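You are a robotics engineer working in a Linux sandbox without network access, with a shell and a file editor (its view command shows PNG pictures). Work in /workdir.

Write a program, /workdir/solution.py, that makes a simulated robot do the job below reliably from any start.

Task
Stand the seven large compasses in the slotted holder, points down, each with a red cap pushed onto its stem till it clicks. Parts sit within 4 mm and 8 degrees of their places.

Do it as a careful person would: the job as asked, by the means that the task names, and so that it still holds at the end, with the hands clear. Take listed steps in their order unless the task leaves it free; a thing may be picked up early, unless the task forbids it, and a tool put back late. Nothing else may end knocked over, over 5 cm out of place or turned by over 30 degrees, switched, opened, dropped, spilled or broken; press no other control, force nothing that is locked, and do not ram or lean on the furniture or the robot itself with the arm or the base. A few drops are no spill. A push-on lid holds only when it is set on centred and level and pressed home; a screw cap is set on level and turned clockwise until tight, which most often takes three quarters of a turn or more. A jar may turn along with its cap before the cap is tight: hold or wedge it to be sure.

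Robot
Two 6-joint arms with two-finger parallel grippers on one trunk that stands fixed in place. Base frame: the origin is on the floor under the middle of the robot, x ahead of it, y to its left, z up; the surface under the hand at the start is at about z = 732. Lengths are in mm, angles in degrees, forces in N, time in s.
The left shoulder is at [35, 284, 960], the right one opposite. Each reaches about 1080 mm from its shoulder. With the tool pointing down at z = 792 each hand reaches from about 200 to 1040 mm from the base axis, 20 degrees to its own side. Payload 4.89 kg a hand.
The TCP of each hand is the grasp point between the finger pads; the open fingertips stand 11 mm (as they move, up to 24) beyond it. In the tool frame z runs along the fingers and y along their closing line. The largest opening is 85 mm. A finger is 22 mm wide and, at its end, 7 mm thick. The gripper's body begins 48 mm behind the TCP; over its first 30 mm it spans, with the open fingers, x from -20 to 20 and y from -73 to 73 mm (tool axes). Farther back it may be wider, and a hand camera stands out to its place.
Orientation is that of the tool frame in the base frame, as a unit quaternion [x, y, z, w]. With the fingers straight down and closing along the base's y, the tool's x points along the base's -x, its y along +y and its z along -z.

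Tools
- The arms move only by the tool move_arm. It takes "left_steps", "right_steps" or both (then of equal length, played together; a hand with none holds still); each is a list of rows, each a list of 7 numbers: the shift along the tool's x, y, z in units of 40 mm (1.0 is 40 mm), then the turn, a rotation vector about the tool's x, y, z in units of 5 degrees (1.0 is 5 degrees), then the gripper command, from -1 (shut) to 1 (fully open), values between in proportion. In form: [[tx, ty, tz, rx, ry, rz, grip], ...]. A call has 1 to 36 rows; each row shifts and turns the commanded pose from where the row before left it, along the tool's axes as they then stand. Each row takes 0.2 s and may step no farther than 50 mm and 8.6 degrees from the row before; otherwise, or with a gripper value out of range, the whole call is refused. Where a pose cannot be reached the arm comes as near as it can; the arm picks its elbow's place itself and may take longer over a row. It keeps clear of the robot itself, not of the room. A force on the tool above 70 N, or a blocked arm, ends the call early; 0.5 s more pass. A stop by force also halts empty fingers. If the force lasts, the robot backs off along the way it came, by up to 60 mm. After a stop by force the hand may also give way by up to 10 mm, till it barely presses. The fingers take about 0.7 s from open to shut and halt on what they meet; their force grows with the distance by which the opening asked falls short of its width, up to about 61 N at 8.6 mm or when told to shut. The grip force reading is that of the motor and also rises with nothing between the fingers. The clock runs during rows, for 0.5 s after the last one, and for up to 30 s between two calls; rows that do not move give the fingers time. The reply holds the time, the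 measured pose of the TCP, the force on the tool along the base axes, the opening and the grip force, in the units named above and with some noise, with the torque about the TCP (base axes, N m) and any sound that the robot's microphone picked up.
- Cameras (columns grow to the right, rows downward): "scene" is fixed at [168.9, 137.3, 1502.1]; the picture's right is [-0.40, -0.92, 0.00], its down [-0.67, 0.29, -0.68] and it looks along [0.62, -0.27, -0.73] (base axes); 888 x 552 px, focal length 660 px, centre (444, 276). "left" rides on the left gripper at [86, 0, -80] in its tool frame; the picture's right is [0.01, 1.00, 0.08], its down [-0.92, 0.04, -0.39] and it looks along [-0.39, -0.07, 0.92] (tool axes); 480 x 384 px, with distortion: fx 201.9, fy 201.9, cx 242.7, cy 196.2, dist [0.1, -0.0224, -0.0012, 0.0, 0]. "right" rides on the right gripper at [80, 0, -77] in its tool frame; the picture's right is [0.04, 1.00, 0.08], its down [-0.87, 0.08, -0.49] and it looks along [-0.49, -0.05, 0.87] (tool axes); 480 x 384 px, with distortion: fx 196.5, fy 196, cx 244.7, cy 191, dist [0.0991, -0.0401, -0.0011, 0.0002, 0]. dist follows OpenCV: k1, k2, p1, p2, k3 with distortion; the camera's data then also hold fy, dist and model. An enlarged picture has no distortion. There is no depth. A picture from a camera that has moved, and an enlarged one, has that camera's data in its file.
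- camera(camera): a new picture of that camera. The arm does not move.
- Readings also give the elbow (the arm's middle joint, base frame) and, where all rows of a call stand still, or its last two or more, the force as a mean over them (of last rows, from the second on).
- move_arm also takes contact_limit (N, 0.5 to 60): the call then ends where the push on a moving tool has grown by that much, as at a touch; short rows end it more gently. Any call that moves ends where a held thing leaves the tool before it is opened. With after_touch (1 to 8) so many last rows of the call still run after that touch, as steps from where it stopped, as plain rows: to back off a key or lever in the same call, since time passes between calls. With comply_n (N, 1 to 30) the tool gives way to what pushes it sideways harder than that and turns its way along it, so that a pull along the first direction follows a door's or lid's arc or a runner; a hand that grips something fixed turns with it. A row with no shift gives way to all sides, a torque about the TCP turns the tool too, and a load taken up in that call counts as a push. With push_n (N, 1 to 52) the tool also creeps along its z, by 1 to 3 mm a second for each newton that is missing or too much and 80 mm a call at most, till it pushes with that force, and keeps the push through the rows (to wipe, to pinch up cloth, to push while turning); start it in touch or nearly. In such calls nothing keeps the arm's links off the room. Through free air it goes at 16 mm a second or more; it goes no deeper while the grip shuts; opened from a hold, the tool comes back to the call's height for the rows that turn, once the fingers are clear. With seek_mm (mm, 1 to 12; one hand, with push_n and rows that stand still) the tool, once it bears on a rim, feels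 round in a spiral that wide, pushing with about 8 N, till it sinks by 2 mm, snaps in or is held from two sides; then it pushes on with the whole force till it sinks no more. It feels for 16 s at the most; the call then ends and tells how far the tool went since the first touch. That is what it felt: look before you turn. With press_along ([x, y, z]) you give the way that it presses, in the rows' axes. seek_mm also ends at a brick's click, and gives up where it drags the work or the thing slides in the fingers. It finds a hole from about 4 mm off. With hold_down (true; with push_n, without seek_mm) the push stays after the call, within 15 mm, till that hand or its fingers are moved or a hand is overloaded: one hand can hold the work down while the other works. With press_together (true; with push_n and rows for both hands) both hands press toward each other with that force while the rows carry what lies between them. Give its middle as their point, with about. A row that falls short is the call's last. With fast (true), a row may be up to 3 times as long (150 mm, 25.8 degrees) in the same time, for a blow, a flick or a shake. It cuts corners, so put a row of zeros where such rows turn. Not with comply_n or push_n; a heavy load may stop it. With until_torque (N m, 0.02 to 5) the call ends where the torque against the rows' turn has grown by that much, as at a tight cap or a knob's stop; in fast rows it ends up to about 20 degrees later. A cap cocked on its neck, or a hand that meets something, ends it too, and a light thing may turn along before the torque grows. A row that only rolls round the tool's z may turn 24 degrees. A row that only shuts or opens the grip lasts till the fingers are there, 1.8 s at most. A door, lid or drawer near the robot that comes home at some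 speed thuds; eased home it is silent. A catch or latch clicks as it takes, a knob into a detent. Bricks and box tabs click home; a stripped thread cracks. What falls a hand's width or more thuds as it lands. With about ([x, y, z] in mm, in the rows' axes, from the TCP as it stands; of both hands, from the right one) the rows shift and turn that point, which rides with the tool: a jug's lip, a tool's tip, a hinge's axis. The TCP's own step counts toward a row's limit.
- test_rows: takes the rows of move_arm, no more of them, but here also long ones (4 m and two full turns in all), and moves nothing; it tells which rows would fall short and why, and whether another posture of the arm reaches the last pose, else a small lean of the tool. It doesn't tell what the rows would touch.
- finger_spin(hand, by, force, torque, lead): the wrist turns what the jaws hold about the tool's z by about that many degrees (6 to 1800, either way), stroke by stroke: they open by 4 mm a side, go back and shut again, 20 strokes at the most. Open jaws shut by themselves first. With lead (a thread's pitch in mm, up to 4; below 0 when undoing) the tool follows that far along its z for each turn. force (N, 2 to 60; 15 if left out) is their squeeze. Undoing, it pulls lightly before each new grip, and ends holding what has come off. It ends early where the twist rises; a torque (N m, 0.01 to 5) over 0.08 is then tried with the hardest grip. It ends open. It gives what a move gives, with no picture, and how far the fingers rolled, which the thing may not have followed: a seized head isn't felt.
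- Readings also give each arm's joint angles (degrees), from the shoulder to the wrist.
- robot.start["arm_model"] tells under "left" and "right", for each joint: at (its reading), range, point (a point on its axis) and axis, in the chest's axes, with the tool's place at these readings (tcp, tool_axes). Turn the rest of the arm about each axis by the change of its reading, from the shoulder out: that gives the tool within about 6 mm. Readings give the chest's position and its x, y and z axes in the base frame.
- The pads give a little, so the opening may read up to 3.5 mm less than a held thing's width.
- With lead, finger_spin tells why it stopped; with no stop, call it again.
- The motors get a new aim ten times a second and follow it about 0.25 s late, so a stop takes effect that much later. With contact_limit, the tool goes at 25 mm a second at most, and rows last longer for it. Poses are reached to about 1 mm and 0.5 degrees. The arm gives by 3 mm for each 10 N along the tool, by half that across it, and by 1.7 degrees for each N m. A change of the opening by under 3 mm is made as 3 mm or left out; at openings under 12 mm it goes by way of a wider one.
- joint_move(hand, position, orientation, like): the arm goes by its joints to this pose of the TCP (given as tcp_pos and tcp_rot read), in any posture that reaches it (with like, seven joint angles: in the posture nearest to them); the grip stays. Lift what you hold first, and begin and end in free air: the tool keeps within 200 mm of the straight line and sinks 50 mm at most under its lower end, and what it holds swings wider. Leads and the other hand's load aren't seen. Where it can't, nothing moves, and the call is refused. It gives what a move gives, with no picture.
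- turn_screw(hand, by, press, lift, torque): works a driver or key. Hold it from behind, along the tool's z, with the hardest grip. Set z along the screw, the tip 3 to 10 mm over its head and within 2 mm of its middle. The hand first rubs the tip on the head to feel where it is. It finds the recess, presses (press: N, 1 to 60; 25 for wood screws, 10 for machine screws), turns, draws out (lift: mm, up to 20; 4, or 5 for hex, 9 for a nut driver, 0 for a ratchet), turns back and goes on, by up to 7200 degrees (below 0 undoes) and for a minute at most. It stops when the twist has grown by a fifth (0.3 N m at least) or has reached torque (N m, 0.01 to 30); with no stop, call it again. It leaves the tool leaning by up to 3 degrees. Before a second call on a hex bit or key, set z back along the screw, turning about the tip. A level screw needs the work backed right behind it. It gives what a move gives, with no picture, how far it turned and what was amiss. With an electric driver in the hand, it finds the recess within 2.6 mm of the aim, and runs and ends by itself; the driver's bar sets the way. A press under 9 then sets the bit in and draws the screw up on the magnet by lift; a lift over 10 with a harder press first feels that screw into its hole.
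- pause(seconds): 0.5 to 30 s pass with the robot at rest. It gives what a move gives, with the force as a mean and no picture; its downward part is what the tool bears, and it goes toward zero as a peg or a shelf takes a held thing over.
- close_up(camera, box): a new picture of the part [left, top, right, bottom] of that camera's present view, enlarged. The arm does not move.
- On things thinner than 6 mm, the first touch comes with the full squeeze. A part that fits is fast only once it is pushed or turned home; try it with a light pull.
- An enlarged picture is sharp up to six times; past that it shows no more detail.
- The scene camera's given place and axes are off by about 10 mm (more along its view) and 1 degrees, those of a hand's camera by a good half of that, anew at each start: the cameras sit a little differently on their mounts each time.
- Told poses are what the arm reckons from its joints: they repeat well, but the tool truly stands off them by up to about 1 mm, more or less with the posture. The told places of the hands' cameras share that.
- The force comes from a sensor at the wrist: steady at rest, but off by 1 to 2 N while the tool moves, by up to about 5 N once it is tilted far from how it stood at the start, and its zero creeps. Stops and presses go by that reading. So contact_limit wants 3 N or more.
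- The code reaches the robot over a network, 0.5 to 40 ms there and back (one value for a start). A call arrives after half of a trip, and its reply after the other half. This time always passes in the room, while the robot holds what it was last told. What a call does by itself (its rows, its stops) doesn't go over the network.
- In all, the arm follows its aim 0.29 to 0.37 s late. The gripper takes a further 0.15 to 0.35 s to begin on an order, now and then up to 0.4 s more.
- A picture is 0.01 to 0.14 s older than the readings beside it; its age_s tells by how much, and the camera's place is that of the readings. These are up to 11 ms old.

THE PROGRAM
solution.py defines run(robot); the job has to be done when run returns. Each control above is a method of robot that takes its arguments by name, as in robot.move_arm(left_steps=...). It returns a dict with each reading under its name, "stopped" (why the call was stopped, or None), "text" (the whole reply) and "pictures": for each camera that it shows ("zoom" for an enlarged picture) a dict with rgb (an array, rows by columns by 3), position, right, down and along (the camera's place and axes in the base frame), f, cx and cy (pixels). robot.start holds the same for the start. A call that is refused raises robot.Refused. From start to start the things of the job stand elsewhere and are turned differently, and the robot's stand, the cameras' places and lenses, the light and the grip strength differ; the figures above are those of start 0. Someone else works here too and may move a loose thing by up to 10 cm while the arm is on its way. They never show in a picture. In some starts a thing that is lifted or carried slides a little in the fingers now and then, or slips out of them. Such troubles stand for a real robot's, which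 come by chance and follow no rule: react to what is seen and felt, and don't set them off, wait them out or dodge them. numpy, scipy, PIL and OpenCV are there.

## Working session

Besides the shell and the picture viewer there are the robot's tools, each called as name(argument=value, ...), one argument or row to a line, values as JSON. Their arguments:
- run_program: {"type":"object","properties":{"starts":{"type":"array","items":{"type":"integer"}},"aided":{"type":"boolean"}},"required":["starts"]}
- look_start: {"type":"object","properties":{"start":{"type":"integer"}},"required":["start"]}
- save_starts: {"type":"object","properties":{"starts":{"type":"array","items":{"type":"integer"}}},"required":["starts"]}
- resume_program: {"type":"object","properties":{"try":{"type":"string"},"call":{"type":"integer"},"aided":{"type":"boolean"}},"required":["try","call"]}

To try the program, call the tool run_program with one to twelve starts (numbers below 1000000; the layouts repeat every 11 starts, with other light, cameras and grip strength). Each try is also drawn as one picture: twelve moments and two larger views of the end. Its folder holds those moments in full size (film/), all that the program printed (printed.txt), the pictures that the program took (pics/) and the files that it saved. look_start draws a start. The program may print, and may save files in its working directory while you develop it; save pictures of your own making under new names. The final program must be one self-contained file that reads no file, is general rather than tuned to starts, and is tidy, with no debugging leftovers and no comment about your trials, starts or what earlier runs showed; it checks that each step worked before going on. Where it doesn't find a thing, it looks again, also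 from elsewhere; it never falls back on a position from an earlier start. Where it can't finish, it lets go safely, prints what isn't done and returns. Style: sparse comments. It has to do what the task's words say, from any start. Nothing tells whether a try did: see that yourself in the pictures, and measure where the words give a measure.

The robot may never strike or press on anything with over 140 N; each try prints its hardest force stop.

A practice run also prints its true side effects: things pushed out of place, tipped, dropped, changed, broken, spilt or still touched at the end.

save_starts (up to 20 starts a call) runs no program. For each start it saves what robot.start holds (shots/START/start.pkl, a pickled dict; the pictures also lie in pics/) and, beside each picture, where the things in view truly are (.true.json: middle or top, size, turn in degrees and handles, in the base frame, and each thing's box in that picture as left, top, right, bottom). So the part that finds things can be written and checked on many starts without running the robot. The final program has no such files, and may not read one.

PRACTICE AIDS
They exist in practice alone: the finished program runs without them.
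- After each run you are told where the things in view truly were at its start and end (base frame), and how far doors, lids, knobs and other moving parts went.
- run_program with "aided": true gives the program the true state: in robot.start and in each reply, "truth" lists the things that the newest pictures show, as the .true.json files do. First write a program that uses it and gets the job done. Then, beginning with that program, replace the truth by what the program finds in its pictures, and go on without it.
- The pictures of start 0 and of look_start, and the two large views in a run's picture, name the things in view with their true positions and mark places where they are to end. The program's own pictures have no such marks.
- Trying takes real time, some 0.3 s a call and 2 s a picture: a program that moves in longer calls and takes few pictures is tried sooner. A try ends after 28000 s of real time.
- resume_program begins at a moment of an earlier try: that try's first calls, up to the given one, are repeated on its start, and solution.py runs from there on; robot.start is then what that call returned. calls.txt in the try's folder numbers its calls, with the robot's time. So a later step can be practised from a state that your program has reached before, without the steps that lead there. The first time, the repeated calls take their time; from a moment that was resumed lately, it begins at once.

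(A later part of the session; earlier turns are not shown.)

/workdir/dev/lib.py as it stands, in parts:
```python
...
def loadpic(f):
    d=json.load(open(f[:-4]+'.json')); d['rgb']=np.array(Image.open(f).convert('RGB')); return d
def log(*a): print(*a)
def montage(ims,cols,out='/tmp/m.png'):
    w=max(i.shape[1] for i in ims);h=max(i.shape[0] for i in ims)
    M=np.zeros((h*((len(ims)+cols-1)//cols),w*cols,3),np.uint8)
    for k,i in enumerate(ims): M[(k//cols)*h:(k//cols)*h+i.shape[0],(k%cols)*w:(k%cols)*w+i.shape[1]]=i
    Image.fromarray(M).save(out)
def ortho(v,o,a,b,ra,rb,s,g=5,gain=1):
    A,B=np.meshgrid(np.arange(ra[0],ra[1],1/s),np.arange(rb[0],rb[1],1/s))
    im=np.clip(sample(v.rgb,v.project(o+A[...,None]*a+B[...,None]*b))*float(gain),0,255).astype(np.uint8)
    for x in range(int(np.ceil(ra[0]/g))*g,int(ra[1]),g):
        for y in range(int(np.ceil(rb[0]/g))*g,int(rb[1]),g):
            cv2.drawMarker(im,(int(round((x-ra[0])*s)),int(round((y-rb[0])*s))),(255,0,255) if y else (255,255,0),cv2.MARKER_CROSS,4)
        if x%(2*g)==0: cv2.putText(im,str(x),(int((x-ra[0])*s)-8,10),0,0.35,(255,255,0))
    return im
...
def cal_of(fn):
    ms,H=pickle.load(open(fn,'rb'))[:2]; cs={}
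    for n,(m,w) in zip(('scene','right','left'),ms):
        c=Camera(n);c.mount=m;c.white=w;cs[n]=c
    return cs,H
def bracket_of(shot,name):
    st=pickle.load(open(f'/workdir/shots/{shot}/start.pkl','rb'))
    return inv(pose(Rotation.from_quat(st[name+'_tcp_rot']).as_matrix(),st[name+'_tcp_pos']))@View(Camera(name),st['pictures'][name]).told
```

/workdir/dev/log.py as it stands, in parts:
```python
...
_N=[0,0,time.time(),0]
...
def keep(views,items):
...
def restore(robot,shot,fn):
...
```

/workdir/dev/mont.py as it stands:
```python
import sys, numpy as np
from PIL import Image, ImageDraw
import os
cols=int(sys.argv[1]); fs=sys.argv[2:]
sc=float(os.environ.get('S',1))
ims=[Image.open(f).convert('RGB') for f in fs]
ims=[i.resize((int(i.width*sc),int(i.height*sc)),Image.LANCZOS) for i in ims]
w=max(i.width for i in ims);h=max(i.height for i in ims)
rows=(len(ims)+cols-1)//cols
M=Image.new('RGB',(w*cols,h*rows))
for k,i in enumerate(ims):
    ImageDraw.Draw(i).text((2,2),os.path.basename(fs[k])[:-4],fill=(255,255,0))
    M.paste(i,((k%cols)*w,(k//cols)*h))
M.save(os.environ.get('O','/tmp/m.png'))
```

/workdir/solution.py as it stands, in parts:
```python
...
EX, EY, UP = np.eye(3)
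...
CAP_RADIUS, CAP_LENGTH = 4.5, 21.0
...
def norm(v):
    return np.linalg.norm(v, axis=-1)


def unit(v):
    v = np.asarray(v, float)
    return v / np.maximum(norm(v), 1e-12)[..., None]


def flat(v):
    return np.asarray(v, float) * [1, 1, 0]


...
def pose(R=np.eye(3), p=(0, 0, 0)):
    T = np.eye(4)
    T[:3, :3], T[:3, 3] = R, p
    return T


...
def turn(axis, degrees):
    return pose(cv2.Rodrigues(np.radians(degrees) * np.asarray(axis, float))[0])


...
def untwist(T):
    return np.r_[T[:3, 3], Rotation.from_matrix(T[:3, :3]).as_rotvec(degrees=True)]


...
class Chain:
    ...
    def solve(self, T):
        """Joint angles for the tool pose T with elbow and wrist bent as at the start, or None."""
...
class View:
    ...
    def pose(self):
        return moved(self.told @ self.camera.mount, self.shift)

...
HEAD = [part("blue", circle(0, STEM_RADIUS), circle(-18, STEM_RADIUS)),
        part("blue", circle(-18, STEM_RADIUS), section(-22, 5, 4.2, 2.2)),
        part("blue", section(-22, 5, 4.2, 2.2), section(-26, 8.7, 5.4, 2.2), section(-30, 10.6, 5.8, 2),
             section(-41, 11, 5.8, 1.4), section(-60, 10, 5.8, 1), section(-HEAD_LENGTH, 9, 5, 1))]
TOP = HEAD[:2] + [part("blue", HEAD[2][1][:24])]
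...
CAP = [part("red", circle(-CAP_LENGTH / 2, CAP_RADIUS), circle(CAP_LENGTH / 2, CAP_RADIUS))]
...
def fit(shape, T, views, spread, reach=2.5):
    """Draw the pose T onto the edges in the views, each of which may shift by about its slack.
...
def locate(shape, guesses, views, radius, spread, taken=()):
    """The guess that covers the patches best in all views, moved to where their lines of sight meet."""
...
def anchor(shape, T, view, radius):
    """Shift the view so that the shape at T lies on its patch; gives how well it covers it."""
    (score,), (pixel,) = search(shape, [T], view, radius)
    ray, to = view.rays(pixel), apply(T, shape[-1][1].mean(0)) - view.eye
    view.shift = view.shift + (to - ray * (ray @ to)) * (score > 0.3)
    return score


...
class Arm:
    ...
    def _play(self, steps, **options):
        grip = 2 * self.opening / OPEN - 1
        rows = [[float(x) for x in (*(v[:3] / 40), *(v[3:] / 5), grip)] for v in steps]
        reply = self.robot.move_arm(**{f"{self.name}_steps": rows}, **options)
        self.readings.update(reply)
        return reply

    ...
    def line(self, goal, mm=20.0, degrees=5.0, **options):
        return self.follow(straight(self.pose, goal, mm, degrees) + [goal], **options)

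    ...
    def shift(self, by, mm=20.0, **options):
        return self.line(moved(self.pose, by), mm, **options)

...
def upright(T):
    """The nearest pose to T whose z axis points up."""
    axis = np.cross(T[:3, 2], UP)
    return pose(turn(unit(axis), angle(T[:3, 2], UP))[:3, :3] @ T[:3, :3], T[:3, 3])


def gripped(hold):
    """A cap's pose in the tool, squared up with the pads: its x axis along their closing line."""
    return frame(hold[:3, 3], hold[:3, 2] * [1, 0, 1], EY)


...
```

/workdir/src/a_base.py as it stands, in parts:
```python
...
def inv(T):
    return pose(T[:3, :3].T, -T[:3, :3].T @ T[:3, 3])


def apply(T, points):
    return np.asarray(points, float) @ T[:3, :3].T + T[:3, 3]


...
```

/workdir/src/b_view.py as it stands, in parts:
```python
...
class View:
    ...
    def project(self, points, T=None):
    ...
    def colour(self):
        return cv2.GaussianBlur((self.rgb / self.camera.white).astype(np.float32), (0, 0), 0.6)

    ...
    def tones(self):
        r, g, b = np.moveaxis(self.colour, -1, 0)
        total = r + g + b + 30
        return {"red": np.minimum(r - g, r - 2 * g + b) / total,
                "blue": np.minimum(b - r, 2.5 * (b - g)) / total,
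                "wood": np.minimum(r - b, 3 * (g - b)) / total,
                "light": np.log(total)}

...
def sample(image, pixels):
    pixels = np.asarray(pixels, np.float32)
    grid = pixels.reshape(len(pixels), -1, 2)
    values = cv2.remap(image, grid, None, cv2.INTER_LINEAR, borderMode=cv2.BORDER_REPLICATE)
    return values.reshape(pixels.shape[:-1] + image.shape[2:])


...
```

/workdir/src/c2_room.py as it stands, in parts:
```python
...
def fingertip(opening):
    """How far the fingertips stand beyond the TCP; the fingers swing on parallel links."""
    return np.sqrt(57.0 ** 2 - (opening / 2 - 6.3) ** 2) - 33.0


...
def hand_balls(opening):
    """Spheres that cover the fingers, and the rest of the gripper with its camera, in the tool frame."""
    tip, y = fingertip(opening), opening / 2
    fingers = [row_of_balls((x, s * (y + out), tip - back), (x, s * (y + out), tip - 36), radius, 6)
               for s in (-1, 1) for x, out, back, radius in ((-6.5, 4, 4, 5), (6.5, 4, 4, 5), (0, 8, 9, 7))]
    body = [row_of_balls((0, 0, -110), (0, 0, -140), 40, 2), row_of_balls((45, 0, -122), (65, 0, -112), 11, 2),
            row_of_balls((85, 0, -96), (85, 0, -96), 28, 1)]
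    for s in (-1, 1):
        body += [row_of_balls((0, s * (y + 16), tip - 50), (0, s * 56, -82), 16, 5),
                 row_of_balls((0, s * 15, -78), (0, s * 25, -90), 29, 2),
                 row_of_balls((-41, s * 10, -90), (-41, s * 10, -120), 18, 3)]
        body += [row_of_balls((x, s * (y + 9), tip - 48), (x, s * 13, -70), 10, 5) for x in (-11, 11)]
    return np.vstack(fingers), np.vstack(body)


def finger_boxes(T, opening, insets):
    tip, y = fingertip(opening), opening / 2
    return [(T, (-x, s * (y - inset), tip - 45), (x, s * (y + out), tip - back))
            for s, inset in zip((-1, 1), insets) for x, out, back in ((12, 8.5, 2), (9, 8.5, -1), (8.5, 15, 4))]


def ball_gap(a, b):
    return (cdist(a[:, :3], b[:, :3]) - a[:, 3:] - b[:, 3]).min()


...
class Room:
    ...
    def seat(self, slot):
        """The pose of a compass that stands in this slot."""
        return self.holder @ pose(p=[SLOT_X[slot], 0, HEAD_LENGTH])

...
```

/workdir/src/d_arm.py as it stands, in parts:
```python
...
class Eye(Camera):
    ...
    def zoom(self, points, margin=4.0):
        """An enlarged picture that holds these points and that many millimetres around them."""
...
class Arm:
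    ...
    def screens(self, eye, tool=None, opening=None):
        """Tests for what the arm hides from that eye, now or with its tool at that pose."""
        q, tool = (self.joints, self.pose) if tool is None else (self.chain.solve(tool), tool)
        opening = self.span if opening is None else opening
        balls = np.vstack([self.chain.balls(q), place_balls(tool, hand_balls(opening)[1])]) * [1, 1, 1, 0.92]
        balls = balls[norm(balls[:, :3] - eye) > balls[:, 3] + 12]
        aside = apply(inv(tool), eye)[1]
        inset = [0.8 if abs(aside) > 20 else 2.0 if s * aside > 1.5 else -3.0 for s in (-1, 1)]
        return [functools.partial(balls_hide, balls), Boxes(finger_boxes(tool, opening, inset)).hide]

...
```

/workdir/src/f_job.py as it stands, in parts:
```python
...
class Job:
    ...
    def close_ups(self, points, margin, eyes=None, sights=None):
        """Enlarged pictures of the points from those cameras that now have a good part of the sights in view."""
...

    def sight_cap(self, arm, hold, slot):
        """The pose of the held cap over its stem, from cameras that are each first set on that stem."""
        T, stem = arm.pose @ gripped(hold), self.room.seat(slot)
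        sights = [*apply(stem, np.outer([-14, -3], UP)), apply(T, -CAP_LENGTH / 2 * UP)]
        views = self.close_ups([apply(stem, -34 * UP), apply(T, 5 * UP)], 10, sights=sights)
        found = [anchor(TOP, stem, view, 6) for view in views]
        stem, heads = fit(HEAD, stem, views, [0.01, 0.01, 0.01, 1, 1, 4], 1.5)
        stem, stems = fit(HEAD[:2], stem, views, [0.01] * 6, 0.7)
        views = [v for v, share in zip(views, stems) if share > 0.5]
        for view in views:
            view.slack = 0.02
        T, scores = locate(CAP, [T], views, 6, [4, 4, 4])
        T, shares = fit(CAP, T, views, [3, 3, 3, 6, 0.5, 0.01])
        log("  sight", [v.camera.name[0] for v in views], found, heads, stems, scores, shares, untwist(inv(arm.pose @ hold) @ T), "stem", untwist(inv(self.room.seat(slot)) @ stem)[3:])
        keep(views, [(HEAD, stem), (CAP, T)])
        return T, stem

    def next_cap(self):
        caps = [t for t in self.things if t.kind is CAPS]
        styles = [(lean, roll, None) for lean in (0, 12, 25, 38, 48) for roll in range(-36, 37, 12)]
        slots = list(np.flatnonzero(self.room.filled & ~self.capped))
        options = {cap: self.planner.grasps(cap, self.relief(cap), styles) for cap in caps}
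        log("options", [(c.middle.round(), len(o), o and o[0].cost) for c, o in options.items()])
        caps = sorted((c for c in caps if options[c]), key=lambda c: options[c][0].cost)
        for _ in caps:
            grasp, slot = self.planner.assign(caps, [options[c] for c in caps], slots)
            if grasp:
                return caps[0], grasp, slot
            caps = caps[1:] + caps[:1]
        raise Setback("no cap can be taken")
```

View /tmp/m.png

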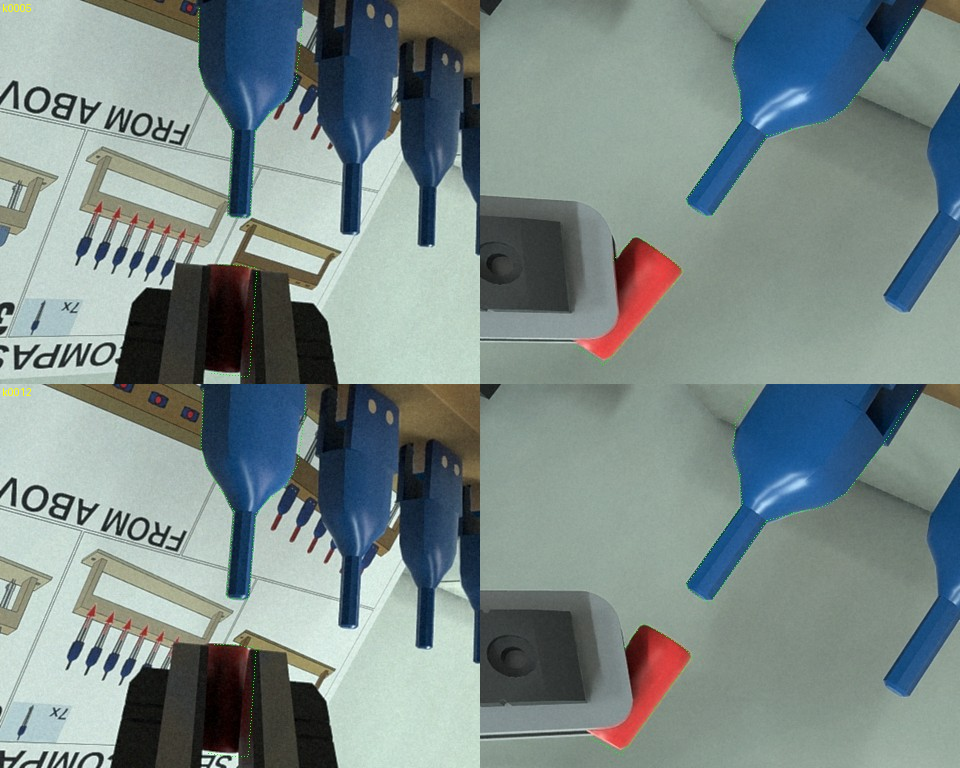

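```bash
cd /workdir && ls runs/015_start0/pics | head -8 && python3 - <<'E'
exec(open('/workdir/dev/lib.py').read())
cs,H=cal_of('runs/008_start0/cal.pkl')
fs=sorted(glob.glob('runs/015_start0/pics/*zoom.png'))
r=View(cs['right'],loadpic(fs[1])); l=View(cs['left'],loadpic(fs[2]))
a=np.clip(r.rgb[230:384,120:330]*3.0,0,255).astype(np.uint8)
t=np.clip(r.tones['red'][230:384,120:330]*700+50,0,255).astype(np.uint8)
b=l.rgb[180:384,0:240]
montage([cv2.resize(x,None,fx=3,fy=3,interpolation=cv2.INTER_CUBIC) for x in (a,np.dstack([t]*3),b)],2)
print(r.f,l.f,r.rgb[300,195:260])
E
```

```text
458_zoom.json
458_zoom.png
462_zoom.json
462_zoom.png
463_zoom.json
463_zoom.png
469_zoom.json
469_zoom.png
[684.1 684.1] [1104.2 1104.2] [[36 37 34]
 [34 36 31]
 [34 37 33]
 [35 39 35]
 [31 34 31]
 [17 15 16]
 [15 14 11]
 [19 20 17]
 [11 13 11]
 [14 13 14]
 [15 14 16]
 [15 14 15]
 [18 18 17]
 [25 21 18]
 [17  9  7]
 [14  5  2]
 [15  2  2]
 [12  1  2]
 [14  5  5]
 [15  4  5]
 [13  5  4]
 [ 9  2  2]
 [10  5  6]
 [ 6  2  3]
 [ 8  1  2]
 [ 8  0  1]
 [ 9  4  3]
 [11  5  3]
 [14  7  6]
 [15  6  4]
 [15  6  3]
 [18  9  8]
 [20 10  9]
 [18  8  5]
 [19  7  7]
 [19  5  4]
 [15  2  0]
 [18  4  6]
 [16  3  5]
 [18  5  4]
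 [20  5  6]
 [19  5  7]
 [15  3  1]
 [21  8  6]
 [24  8  7]
 [24  9  6]
 [26 12  9]
 [31 18 18]
 [39 27 24]
 [42 27 24]
 [46 31 31]
 [43 29 29]
 [40 21 21]
 [36 16 17]
 [35 17 16]
 [34 19 17]
 [33 20 19]
 [30 18 17]
 [19 15 13]
 [16 12 12]
 [18 15 13]
 [21 20 16]
 [16 18 17]
 [15 15 14]
 [17 17 16]]
```

View /tmp/m.png

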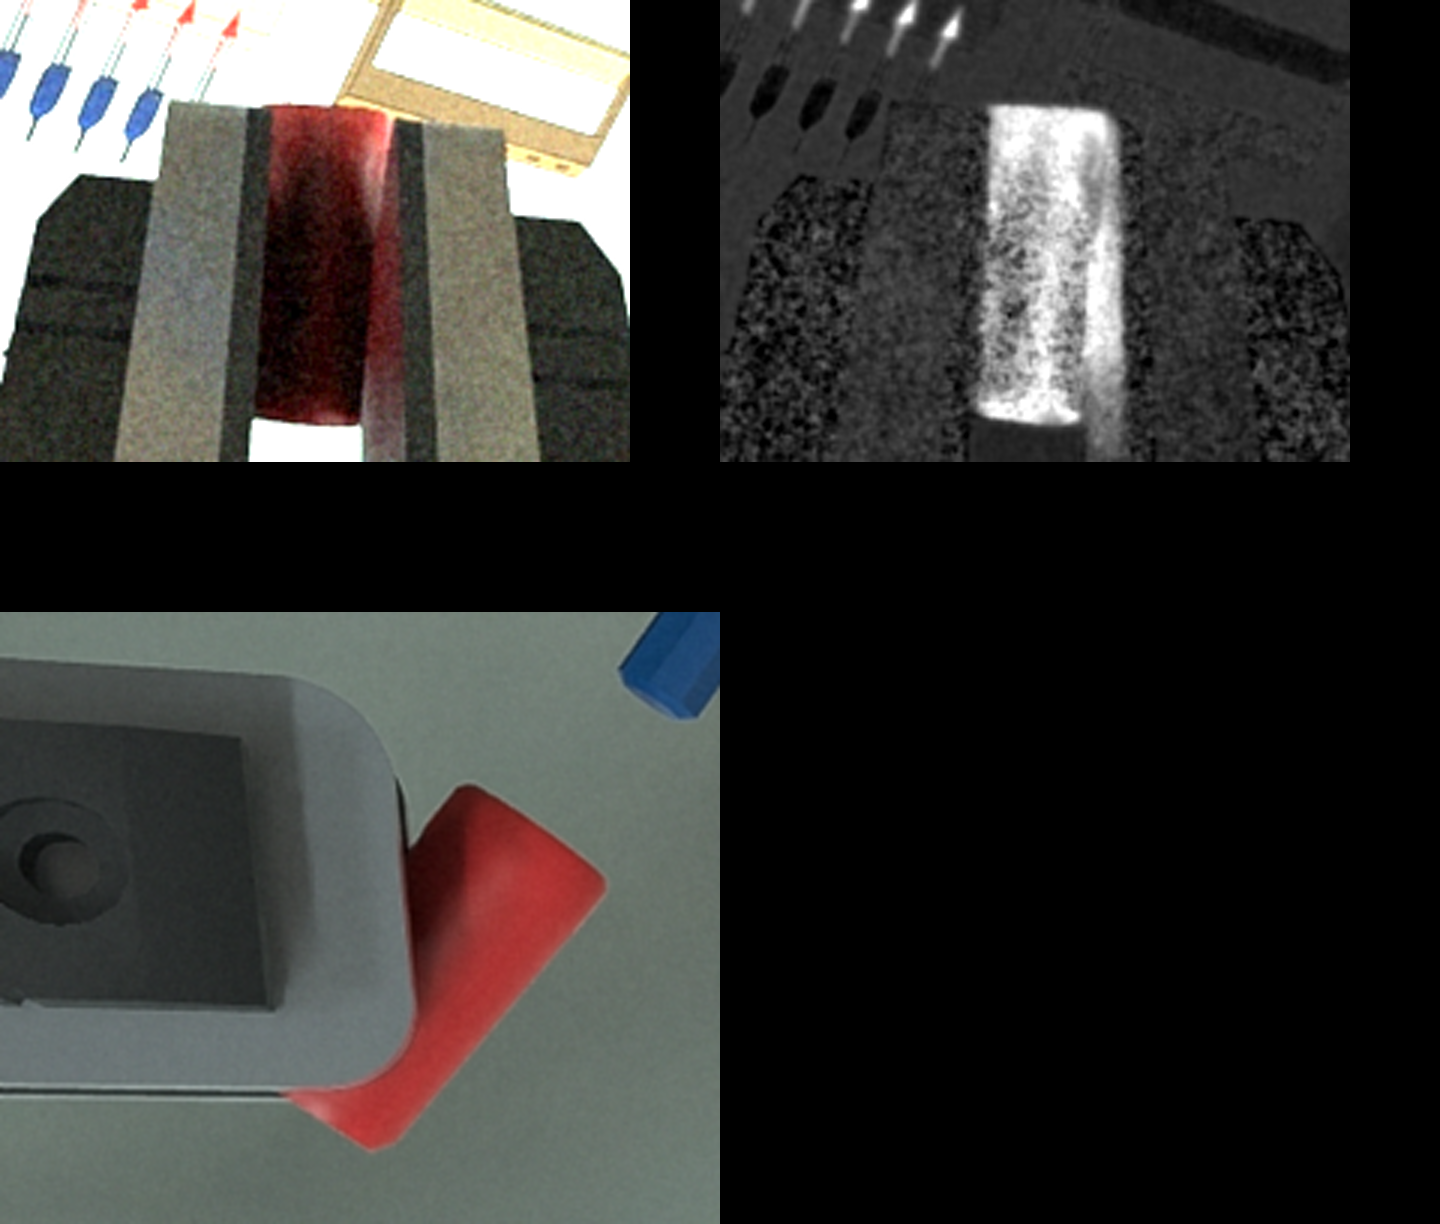

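```bash
cd /workdir && cat >> src/c2_room.py <<'E'
E
python3 - <<'E'
p='/workdir/src/c2_room.py'; s=open(p).read()
s=s.replace('''def ball_gap(a, b):''','''def pads_middle(view, opening):
    """Where along the tool's y a hand's own view shows the middle between its pads, by their mirror symmetry."""
    step, y = 0.05, np.arange(-400, 401) * 0.05
    grid = np.stack(np.broadcast_arrays(11.0, y, fingertip(opening) - np.arange(5, 16, 0.25)[:, None]), -1)
    light = np.log(sample(view.colour[..., 1], view.project(apply(view.tool, grid), view.told @ view.camera.mount)).mean(0) + 8)
    slope = np.tanh(30 * ndimage.gaussian_filter1d(light, 4, order=1))
    out, middles = np.arange(int((opening / 2 + 0.7) / step), int((opening / 2 + 9) / step)), np.arange(330, 471)
    return y[middles[np.argmin((slope[middles[:, None] + out] * slope[middles[:, None] - out]).sum(1))]]


def ball_gap(a, b):''')
open(p,'w').write(s)
E
python3 - <<'E'
exec(open('/workdir/dev/lib.py').read())
cs,H=cal_of('runs/008_start0/cal.pkl'); B=bracket_of(0,'right')
out=[]
for f in sorted(glob.glob('runs/015_start0/pics/*zoom.png'))+sorted(glob.glob('runs/010_start0/pics/*zoom.png'))[-9:]:
    v=View(cs['right'],loadpic(f))
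    if abs(v.f[0]-1104)<60: continue
    v.tool=v.told@inv(B); out.append(round(float(pads_middle(v,9)),2))
print(out)
v=View(cs['right'],loadpic('runs/015_start0/pics/462_zoom.png')); v.tool=v.told@inv(B)
montage([ortho(v,apply(v.tool,[11,0,0]),v.tool[:3,1],-v.tool[:3,2],(-20,20),(-26,-2),20,g=2,gain=3)],1)
E
```

```text
[2.8, -2.95, -0.45, -2.9, -0.5, -0.45, -0.45, -0.45, -0.45, -0.45, -0.45, -0.45, -0.45, -2.9, -0.45, -0.45, 2.9, -0.45, 2.8, 2.75, 2.7]
```

View /tmp/m.png

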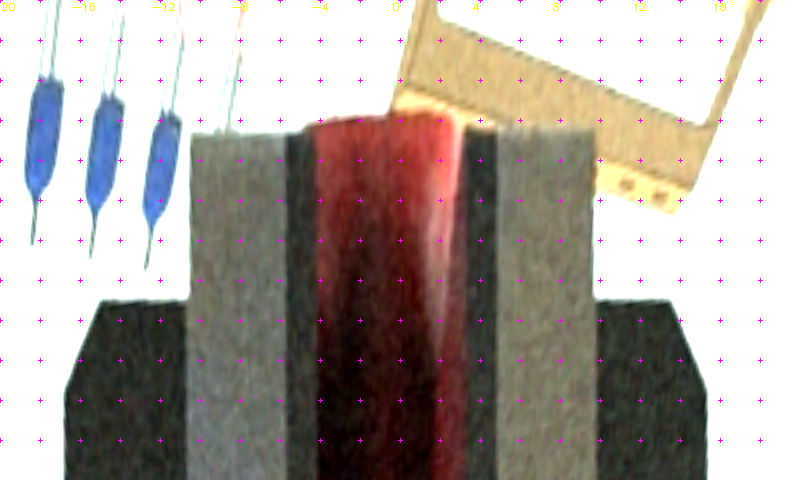

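```bash
cd /workdir && python3 - <<'E'
p='/workdir/src/c2_room.py'; s=open(p).read()
s=s.replace("np.arange(int((opening / 2 + 0.7) / step), int((opening / 2 + 9) / step))","np.arange(int((opening / 2 - 0.2) / step), int((opening / 2 + 7) / step))")
s=s.replace("np.arange(5, 16, 0.25)","np.arange(5, 13, 0.2)")
open(p,'w').write(s)
p='src/f_job.py'; s=open(p).read()
old=s[s.index('    def sight_cap('):s.index('    def next_cap(')]
new='''    def sight_cap(self, arm, hold, slot):
        """The pose of the held cap over its stem, from cameras that are each first set on that stem."""
        hold, stem = gripped(hold), self.room.seat(slot)
        T = arm.pose @ hold
        sights = [*apply(stem, np.outer([-14, -3], UP)), apply(T, -CAP_LENGTH / 2 * UP)]
        views = self.close_ups([apply(stem, -34 * UP), apply(T, 5 * UP)], 10, sights=sights)
        found = [anchor(TOP, stem, view, 6) for view in views]
        stem, heads = fit(HEAD, stem, views, [0.01, 0.01, 0.01, 1, 1, 4], 1.5)
        stem, stems = fit(HEAD[:2], stem, views, [0.01] * 6, 0.7)
        views = [v for v, share in zip(views, stems) if share > 0.5]
        own = next(v for v in views if v.camera is arm.eye)
        for view in views:
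            view.slack = 0.02
        T, scores = locate(CAP, [T], views, 6, [4, 4, 4])
        hold = inv(own.tool) @ T
        hold[1, 3] = pads_middle(own, arm.span) + own.shift @ own.tool[:3, 1]
        T, shares = fit(CAP, own.tool @ hold, views, [0.01, 3, 3, 6, 0.01, 0.01])
        log("  sight", [v.camera.name[0] for v in views], found, heads, stems, scores, shares, untwist(inv(arm.pose @ hold) @ T), "stem", untwist(inv(self.room.seat(slot)) @ stem)[3:], pads_middle(own, arm.span), [v.shift for v in views])
        keep(views, [(HEAD, stem), (CAP, T)])
        return T, stem

'''
s=s.replace(old,new)
open(p,'w').write(s)
p='src/d_arm.py'; s=open(p).read()
s=s.replace('''        aside = apply(inv(tool), eye)[1]
        inset = [0.8 if abs(aside) > 20 else 2.0 if s * aside > 1.5 else -3.0 for s in (-1, 1)]
''','').replace("finger_boxes(tool, opening, inset)","finger_boxes(tool, opening)")
open(p,'w').write(s)
p='src/c2_room.py'; s=open(p).read()
s=s.replace("def finger_boxes(T, opening, insets)","def finger_boxes(T, opening)").replace("s * (y - inset)","s * (y - 1.2)").replace("for s, inset in zip((-1, 1), insets) for","for s in (-1, 1) for")
open(p,'w').write(s)
E
cat src/*.py dev/log.py dev/exp6.py > solution.py
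```

```text
(no output)
```

resume_program(
  try="010_start0",
  call=413,
)

```text
start 0: the program ran to its end; ended at 613 s after 80 calls; force stops 0; side effects: batch cap6 is still touched; picture: runs/016_start0/film.png
truly, at the start (base frame, mm): large compass middle [988.0, -44.0, 750.0], turned 174.0 degrees; large compass middle [948.0, -63.0, 750.0], turned -7.0 degrees; large compass middle [888.0, -60.0, 750.0], turned -171.0 degrees; large compass middle [851.0, -52.0, 750.0], turned 178.0 degrees; large compass middle [818.0, -48.0, 750.0], turned -11.0 degrees; large compass middle [773.0, -36.0, 750.0], turned 173.0 degrees; large compass middle [726.0, -48.0, 750.0], turned 177.0 degrees; red cap middle [659.0, -26.0, 736.0], turned 152.0 degrees; red cap middle [776.0, -215.0, 736.0], turned 75.0 degrees; red cap middle [449.0, -103.0, 736.0], turned -83.0 degrees; red cap middle [575.0, -223.0, 736.0], turned 111.0 degrees; red cap middle [755.0, -254.0, 742.0], turned -48.0 degrees; red cap middle [513.0, -122.0, 742.0], turned 51.0 degrees; red cap middle [431.0, -282.0, 736.0], turned 93.0 degrees; leaflet middle [752.0, -470.0, 855.0], turned -174.0 degrees; peg board middle [579.0, -106.0, 737.0], turned 167.0 degrees
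truly, at the end (base frame, mm): large compass middle [864.0, -280.0, 822.0], turned -177.0 degrees; large compass middle [684.0, -283.0, 822.0], turned 3.0 degrees; large compass middle [729.0, -282.0, 822.0], turned -178.0 degrees; large compass middle [639.0, -284.0, 822.0], turned -175.0 degrees; large compass middle [594.0, -284.0, 822.0], turned 5.0 degrees; large compass middle [819.0, -281.0, 822.0], turned -180.0 degrees; large compass middle [774.0, -282.0, 822.0], turned 179.0 degrees; red cap middle [659.0, -26.0, 736.0], turned 152.0 degrees; red cap middle [776.0, -215.0, 736.0], turned 75.0 degrees; red cap middle [449.0, -103.0, 736.0], turned -83.0 degrees; red cap middle [575.0, -223.0, 736.0], turned 111.0 degrees; red cap middle [755.0, -254.0, 742.0], turned -48.0 degrees; red cap middle [595.0, -283.0, 919.0], turned 139.0 degrees; red cap middle [431.0, -282.0, 736.0], turned 93.0 degrees; pencil leg middle [598.0, -284.0, 795.0], turned to 0.0 degrees (shut 0.0, open 60.0); pencil leg middle [634.0, -284.0, 795.0], turned to 0.0 degrees (shut 0.0, open 60.0)
truly, parts that move: pencil leg turns from 0 (shut) to 60 (open) degrees: 0 at the start, 0 to 0 on the way, 0 at the end; pencil leg turns from 0 (shut) to 60 (open) degrees: 0 at the start, 0 to 0 on the way, 0 at the end
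```

```bash
cd /workdir && d=$(ls -d runs/* | tail -1); echo $d; grep sight $d/log.txt | head -3; grep -v sight $d/log.txt
```

```text
runs/016_start0
c5 p5 535s   sight [r l] [0.85 0.87] [0.88 0.80] [0.85 0.80] [0.76 0.60] [0.52 0.84] [0.51 0.93 0.57 -4.52 0.02 0.06] stem [0.56 0.17 3.91] -0.40 [[0.37 0.27 -1.36] [0.71 -0.58 -0.93]]
c12 p12 543s   sight [r l] [0.85 0.86] [0.92 0.81] [0.83 0.80] [0.79 0.55] [0.96 0.83] [0.41 -0.37 0.62 -0.10 -0.01 0.00] stem [0.42 0.32 3.59] -0.40 [[-0.11 0.47 -1.22] [0.68 -0.58 -0.91]]
c19 p19 550s   sight [r l] [0.85 0.87] [0.92 0.80] [0.83 0.79] [0.75 0.58] [0.55 0.84] [0.37 0.02 0.21 0.01 -0.01 0.08] stem [0.60 0.11 4.08] -0.45 [[0.39 0.37 -1.06] [0.67 -0.60 -0.91]]
c3 p3 535s bring 2.46 2.46 88 131 [156.63 163.63 36.75] [0.63 -0.53 -0.57]
c9 p9 541s TRY [0 0] off 0.17 -0.33 3.17 tilt 1.24 end 0.03 -0.21 0.33 True [0.50 -0.10 1.40] [4.22 0.52 32.03]
c16 p16 548s TRY [0.40 0] off 0.47 -0.07 2.41 tilt 1.11 end 0.39 -0.05 0.26 True [0.10 0.00 0.10] [4.01 0.28 31.97]
c23 p23 555s TRY [-0.40 0] off -0.39 0.01 1.23 tilt 0.39 end -0.61 0.11 0.11 True [0.30 -0.10 0.50] [4.26 0.45 31.96]
c30 p30 562s TRY [0 0.40] off -0.02 0.28 2.58 tilt 1.73 end 0.04 0.30 0.14 True [-0.30 0.10 0.40] [4.28 0.40 31.94]
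c37 p37 569s TRY [0 -0.40] off 0.03 -0.42 2.02 tilt 0.48 end -0.04 -0.11 0.26 True [0.50 0.10 0.50] [4.05 0.34 32.08]
c44 p44 576s TRY [0.80 0] off 0.72 0.09 1.82 tilt 0.38 end 0.74 0.37 0.12 True [0.50 0.20 0.80] [4.03 0.54 32.05]
c51 p51 584s TRY [-0.80 0] off -0.98 0.09 2.88 tilt 0.80 end -0.56 0.05 0.08 True [0.10 0.00 0.40] [4.08 0.46 32.12]
c58 p58 591s TRY [0 0.80] off -0.08 0.83 2.11 tilt 0.71 end 0.09 0.50 0.57 True [0.50 -0.20 0.40] [3.93 0.33 32.04]
c65 p65 598s TRY [0 -0.80] off 0.14 -0.90 2.05 tilt 0.17 end -0.03 -0.81 0.33 True [-0.10 0.00 0.90] [4.04 0.32 32.14]
c72 p72 605s TRY [1.20 0] off 1.25 0.22 1.97 tilt 0.50 end 0.82 0.11 0.27 True [0.10 -0.40 0.10] [3.87 0.54 32.23]
c79 p79 611s TRY [0 1.20] off 0.05 1.30 2.06 tilt 1.86 end -0.87 1.31 0.46 True [0.80 -0.70 0.00] [3.92 0.53 32.10]
c80 p80 613s real 69.30
```

```bash
cd /workdir && cat > dev/exp6.py <<'E'
def run(robot):
    job=restore(robot,0,'/workdir/runs/008_start0/cal.pkl')
    job.room.filled[:]=True; job.room.litter=18
    name,hold,slot=pickle.load(open('/workdir/runs/010_start0/hold.pkl','rb')); arm=job.arms[0]
    top=job.room.seat(slot)[:3,3]
    mouth=lambda: apply(arm.pose@hold,-10.5*UP)
    try:
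        f=unit(flat(arm.pose[:3,2])); s=np.cross(UP,f)
        w=np.zeros(3)
        hold=inv(arm.pose)@job.sight_cap(arm,hold,slot)[0]
        arm.line(pose(upright(arm.pose@hold)[:3,:3],top+w+12.5*UP)@inv(hold),4,2)
        for i in range(3):
            m=mouth(); lever=m-arm.pose[:3,3]
            J=np.array([np.cross(a,lever)[:2] for a in (UP,s)]).T
            x=np.linalg.solve(J,(w+top-m)[:2]); rv=np.degrees(x[0]*UP+x[1]*s)
            if norm((w+top-m)[:2])>.15: arm._play([np.r_[0,0,0,arm.pose[:3,:3].T@rv],np.zeros(6)])
        p0=arm.pose; f0=arm.force; B=np.array([f,s,UP])
        for k in range(45):
            r=arm._play([np.r_[-p0[2,:3]*.7,0,0,0],np.zeros(6)])
            log(k,B@(mouth()-top),B@(arm.force-f0),arm.width)
            if k%5==2: keep(job.close_ups([top-10*UP,top+14*UP],6,[arm.eye,job.arms[1].eye],top-15*UP),[])
            if norm(arm.force-f0)>45: break
    except Exception: log(traceback.format_exc())
    log('real',time.time()-_N[2])
E
cat src/*.py dev/log.py dev/exp6.py > solution.py; sed -n '413,419p' runs/016_start0/calls.txt
```

```text
413 525.0 s close_up
414 526.0 s move_arm
415 529.5 s move_arm
416 535.6 s move_arm
417 535.6 s close_up
418 535.6 s close_up
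419 537.1 s move_arm
```

resume_program(
  try="016_start0",
  call=416,
)

```text
start 0: the program ran to its end; ended at 575 s after 54 calls; force stops 0; side effects: batch cap6 is still touched; picture: runs/017_start0/film.png
truly, at the start (base frame, mm): large compass middle [988.0, -44.0, 750.0], turned 174.0 degrees; large compass middle [948.0, -63.0, 750.0], turned -7.0 degrees; large compass middle [888.0, -60.0, 750.0], turned -171.0 degrees; large compass middle [851.0, -52.0, 750.0], turned 178.0 degrees; large compass middle [818.0, -48.0, 750.0], turned -11.0 degrees; large compass middle [773.0, -36.0, 750.0], turned 173.0 degrees; large compass middle [726.0, -48.0, 750.0], turned 177.0 degrees; red cap middle [659.0, -26.0, 736.0], turned 152.0 degrees; red cap middle [776.0, -215.0, 736.0], turned 75.0 degrees; red cap middle [449.0, -103.0, 736.0], turned -83.0 degrees; red cap middle [575.0, -223.0, 736.0], turned 111.0 degrees; red cap middle [755.0, -254.0, 742.0], turned -48.0 degrees; red cap middle [513.0, -122.0, 742.0], turned 51.0 degrees; red cap middle [431.0, -282.0, 736.0], turned 93.0 degrees; leaflet middle [752.0, -470.0, 855.0], turned -174.0 degrees; peg board middle [579.0, -106.0, 737.0], turned 167.0 degrees
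truly, at the end (base frame, mm): large compass middle [864.0, -280.0, 822.0], turned -177.0 degrees; large compass middle [684.0, -283.0, 822.0], turned 3.0 degrees; large compass middle [729.0, -282.0, 822.0], turned -178.0 degrees; large compass middle [639.0, -284.0, 822.0], turned -175.0 degrees; large compass middle [594.0, -284.0, 822.0], turned 5.0 degrees; large compass middle [819.0, -281.0, 822.0], turned -180.0 degrees; large compass middle [774.0, -282.0, 822.0], turned 179.0 degrees; red cap middle [659.0, -26.0, 736.0], turned 152.0 degrees; red cap middle [776.0, -215.0, 736.0], turned 75.0 degrees; red cap middle [449.0, -103.0, 736.0], turned -83.0 degrees; red cap middle [575.0, -223.0, 736.0], turned 111.0 degrees; red cap middle [755.0, -254.0, 742.0], turned -48.0 degrees; red cap middle [594.0, -284.0, 910.0], turned 138.0 degrees; red cap middle [431.0, -282.0, 736.0], turned 93.0 degrees; pencil leg middle [598.0, -284.0, 795.0], turned to 0.0 degrees (shut 0.0, open 60.0); pencil leg middle [634.0, -284.0, 795.0], turned to 0.0 degrees (shut 0.0, open 60.0)
truly, parts that move: pencil leg turns from 0 (shut) to 60 (open) degrees: 0 at the start, 0 to 0 on the way, 0 at the end; pencil leg turns from 0 (shut) to 60 (open) degrees: 0 at the start, 0 to 0 on the way, 0 at the end
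```

```bash
cd /workdir && d=$(ls -d runs/* | tail -1); echo $d; grep -v sight $d/log.txt; S=0.6 python3 dev/mont.py 2 $d/k*.jpg
```

```text
runs/017_start0
c7 p7 541s 0 [0.06 0.83 0.81] [-0.26 -0.47 0.20] 9.30
c8 p8 542s 1 [-0.02 0.77 0.91] [-0.47 -0.52 0.10] 9.30
c9 p9 543s 2 [-0.02 0.77 -0.09] [-0.33 -0.54 0.40] 9.30
c12 p12 544s 3 [-0.02 0.77 -0.09] [-0.33 -0.54 0.20] 9.30
c13 p13 545s 4 [0.02 0.79 -0.15] [-0.06 -0.70 2.90] 9.30
c14 p14 546s 5 [-0.06 0.82 -0.20] [-0.01 -0.92 5.50] 9.30
c15 p15 547s 6 [-0.06 0.82 -0.20] [0.05 -1.00 5.60] 9.30
c16 p16 548s 7 [-0.10 0.77 -0.16] [0.56 -0.05 8.00] 9.30
c19 p19 549s 8 [-0.13 0.76 -0.16] [0.58 -0.69 10.60] 9.30
c20 p20 550s 9 [-0.19 0.84 -0.16] [0.29 -0.67 10.50] 9.30
c21 p21 551s 10 [-0.10 0.67 -0.12] [0.49 1.45 13.10] 9.30
c22 p22 552s 11 [-0.13 0.76 -0.14] [0.45 1.02 12.90] 9.30
c23 p23 553s 12 [-0.34 0.92 -0.11] [0.28 -0.81 15.30] 9.30
c26 p26 554s 13 [-0.14 0.72 -0.12] [0.70 0.72 17.10] 9.30
c27 p27 555s 14 [-0.41 0.89 -0.32] [0.69 0.58 17.10] 9.30
c28 p28 556s 15 [-0.46 0.92 -0.34] [1.45 0.29 19.20] 9.30
c29 p29 557s 16 [-0.46 0.92 -0.34] [1.32 0.45 19.00] 9.30
c30 p30 558s 17 [-0.50 1.17 -0.07] [0.76 -1.06 21.40] 9.30
c33 p33 559s 18 [-0.35 0.89 -0.13] [1.65 0.20 23.60] 9.30
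c34 p34 560s 19 [-0.35 0.89 -0.13] [1.36 0.09 23.60] 9.30
c35 p35 561s 20 [-0.37 0.84 -0.07] [1.36 0.87 25.80] 9.30
c36 p36 562s 21 [-0.42 0.86 -0.15] [1.41 0.65 28.10] 9.30
c37 p37 563s 22 [-0.42 0.86 -0.15] [1.20 0.74 28.20] 9.30
c40 p40 564s 23 [-0.45 0.84 -0.14] [1.75 0.55 30.20] 9.30
c41 p41 565s 24 [-0.45 0.84 -0.14] [1.54 0.50 30.50] 9.30
c42 p42 566s 25 [-0.50 0.77 -0.12] [1.79 0.19 32.50] 9.30
c43 p43 567s 26 [-0.52 0.79 -0.07] [-0.73 -1.00 35.00] 9.30
c44 p44 569s 27 [-0.52 0.79 -0.07] [-0.79 -0.92 34.90] 9.30
c47 p47 570s 28 [-0.53 0.88 -0.02] [1.88 -0.38 37.20] 9.30
c48 p48 571s 29 [-0.49 0.90 0.02] [-0.29 -1.68 39.80] 9.30
c49 p49 572s 30 [-0.49 0.90 0.02] [-0.28 -1.54 39.80] 9.30
c50 p50 573s 31 [-0.50 0.99 -0.02] [-0.10 -1.91 42.40] 9.30
c51 p51 574s 32 [-0.39 0.97 -0.01] [-0.19 -2.11 44.90] 9.30
c54 p54 575s 33 [-0.45 1.04 -0.01] [0.10 -2.00 45.00] 9.30
c54 p54 575s real 41.73
```

View /tmp/m.png

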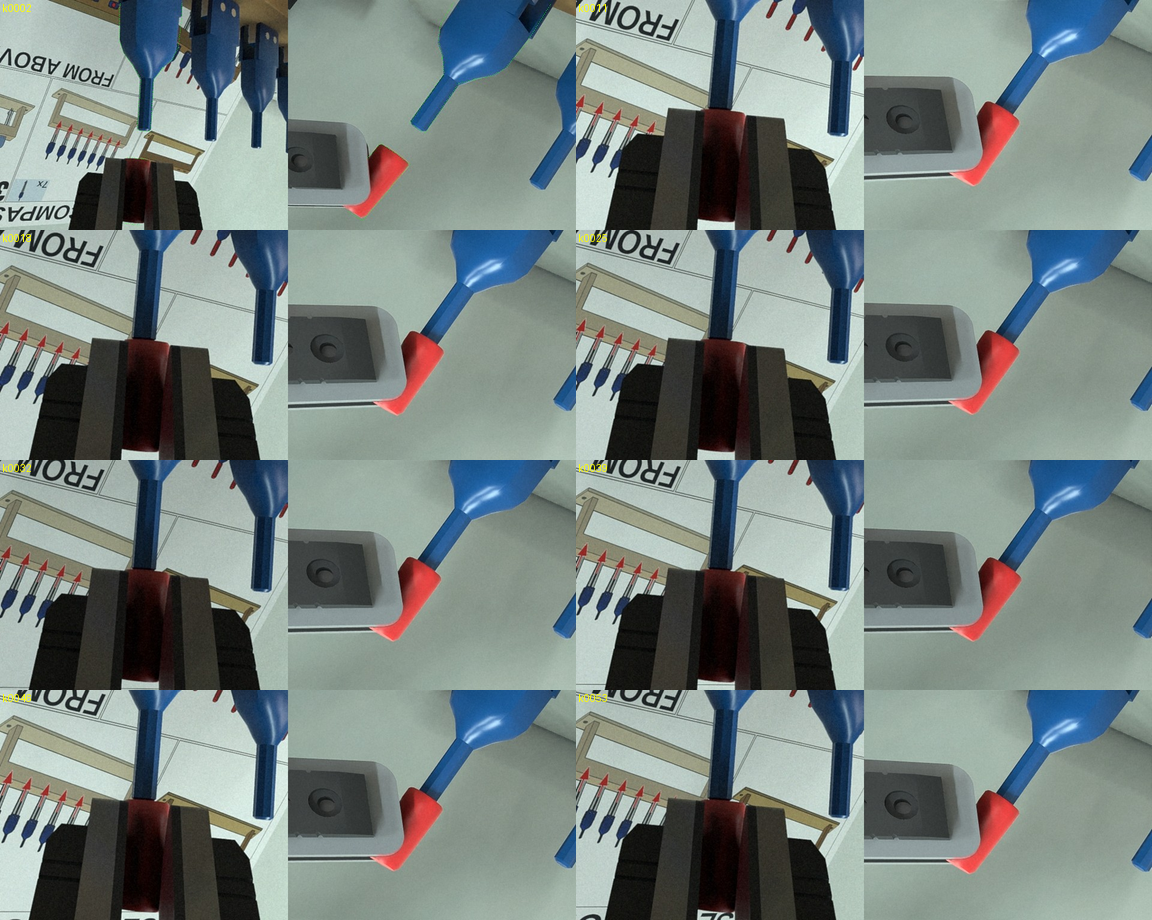

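```bash
cd /workdir && cat > dev/exp6.py <<'E'
def run(robot):
    job=restore(robot,0,'/workdir/runs/008_start0/cal.pkl')
    job.room.filled[:]=True; job.room.litter=18
    name,hold,slot=pickle.load(open('/workdir/runs/010_start0/hold.pkl','rb')); arm=job.arms[0]
    top=job.room.seat(slot)[:3,3]; H=job.room.holder
    mouth=lambda: apply(arm.pose@hold,-10.5*UP)
    try:
      for u in (H[:3,0],H[:3,1]):
        hold=inv(arm.pose)@job.sight_cap(arm,hold,slot)[0]
        R0=upright(arm.pose@hold)[:3,:3]; v=np.cross(UP,u); B=np.array([u,v,UP])
        def at(e,z,th): return pose(turn(v,th)[:3,:3]@R0,top+e*u+z*UP)@pose(p=[0,0,10.5])@inv(hold)
        def pic(): keep(job.close_ups([top-10*UP,top+14*UP],6,[arm.eye,job.arms[1].eye],top-15*UP),[])
        cur=[at(1.2,2,12)]
        arm.line(cur[0],4,4); f0=arm.force
        def go(*a):
            T=at(*a); arm._play([untwist(inv(cur[0])@T),np.zeros(6)]); cur[0]=T
            log(a,B@(mouth()-top),B@(arm.force-f0)); return B@(arm.force-f0)
        for z in np.arange(1,-4,-1.):
            if go(1.2,z,12)[2]>3: break
        pic()
        for e in np.arange(.2,-9,-1.):
            if go(e,z,12)[0]>5: break
        pic()
        go(e,z-1.5,12)
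        for k in (.75,.5,.25,0): go(e*k,z-1.5,12*k)
        pic()
        for zz in np.arange(z-3,-8,-1.5):
            if go(0,zz,0)[2]>12: break
        pic()
        arm.shift(16*UP,3); arm.line(at(0,10,0),4)
    except Exception: log(traceback.format_exc())
    log('real',time.time()-_N[2])
E
cat src/*.py dev/log.py dev/exp6.py > solution.py
```

```text
(no output)
```

resume_program(
  try="016_start0",
  call=416,
)

```text
start 0: the program ran to its end; ended at 588 s after 68 calls; force stops 0; side effects: batch cap6 is still touched; picture: runs/018_start0/film.png
truly, at the start (base frame, mm): large compass middle [988.0, -44.0, 750.0], turned 174.0 degrees; large compass middle [948.0, -63.0, 750.0], turned -7.0 degrees; large compass middle [888.0, -60.0, 750.0], turned -171.0 degrees; large compass middle [851.0, -52.0, 750.0], turned 178.0 degrees; large compass middle [818.0, -48.0, 750.0], turned -11.0 degrees; large compass middle [773.0, -36.0, 750.0], turned 173.0 degrees; large compass middle [726.0, -48.0, 750.0], turned 177.0 degrees; red cap middle [659.0, -26.0, 736.0], turned 152.0 degrees; red cap middle [776.0, -215.0, 736.0], turned 75.0 degrees; red cap middle [449.0, -103.0, 736.0], turned -83.0 degrees; red cap middle [575.0, -223.0, 736.0], turned 111.0 degrees; red cap middle [755.0, -254.0, 742.0], turned -48.0 degrees; red cap middle [513.0, -122.0, 742.0], turned 51.0 degrees; red cap middle [431.0, -282.0, 736.0], turned 93.0 degrees; leaflet middle [752.0, -470.0, 855.0], turned -174.0 degrees; peg board middle [579.0, -106.0, 737.0], turned 167.0 degrees
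truly, at the end (base frame, mm): large compass middle [864.0, -280.0, 822.0], turned -177.0 degrees; large compass middle [684.0, -283.0, 822.0], turned 3.0 degrees; large compass middle [729.0, -282.0, 822.0], turned -178.0 degrees; large compass middle [639.0, -284.0, 822.0], turned -175.0 degrees; large compass middle [594.0, -284.0, 822.0], turned 1.0 degrees; large compass middle [819.0, -281.0, 822.0], turned -180.0 degrees; large compass middle [774.0, -282.0, 822.0], turned 179.0 degrees; red cap middle [659.0, -26.0, 736.0], turned 152.0 degrees; red cap middle [776.0, -215.0, 736.0], turned 75.0 degrees; red cap middle [449.0, -103.0, 736.0], turned -83.0 degrees; red cap middle [575.0, -223.0, 736.0], turned 111.0 degrees; red cap middle [755.0, -254.0, 742.0], turned -48.0 degrees; red cap middle [593.0, -285.0, 921.0], turned 138.0 degrees; red cap middle [431.0, -282.0, 736.0], turned 93.0 degrees; pencil leg middle [598.0, -284.0, 795.0], turned to 0.2 degrees (shut 0.0, open 60.0); pencil leg middle [634.0, -284.0, 795.0], turned to 0.0 degrees (shut 0.0, open 60.0)
truly, parts that move: pencil leg turns from 0 (shut) to 60 (open) degrees: 0 at the start, 0 to 0.2 on the way, 0.2 at the end; pencil leg turns from 0 (shut) to 60 (open) degrees: 0 at the start, 0 to 0 on the way, 0 at the end; pencil leg turns from 0 (shut) to 60 (open) degrees: 0 at the start, 0 to 0.2 on the way, 0.2 at the end; pencil leg turns from 0 (shut) to 60 (open) degrees: -0 at the start, -0 to -0 on the way, -0 at the end; pencil leg turns from 0 (shut) to 60 (open) degrees: -0 at the start, -0 to -0 on the way, -0 at the end; pencil leg turns from 0 (shut) to 60 (open) degrees: -0 at the start, -0 to -0 on the way, -0 at the end; pencil leg turns from 0 (shut) to 60 (open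) degrees: -0 at the start, -0 to -0 on the way, -0 at the end; pencil leg turns from 0 (shut) to 60 (open) degrees: -0 at the start, -0 to -0 on the way, -0 at the end
```

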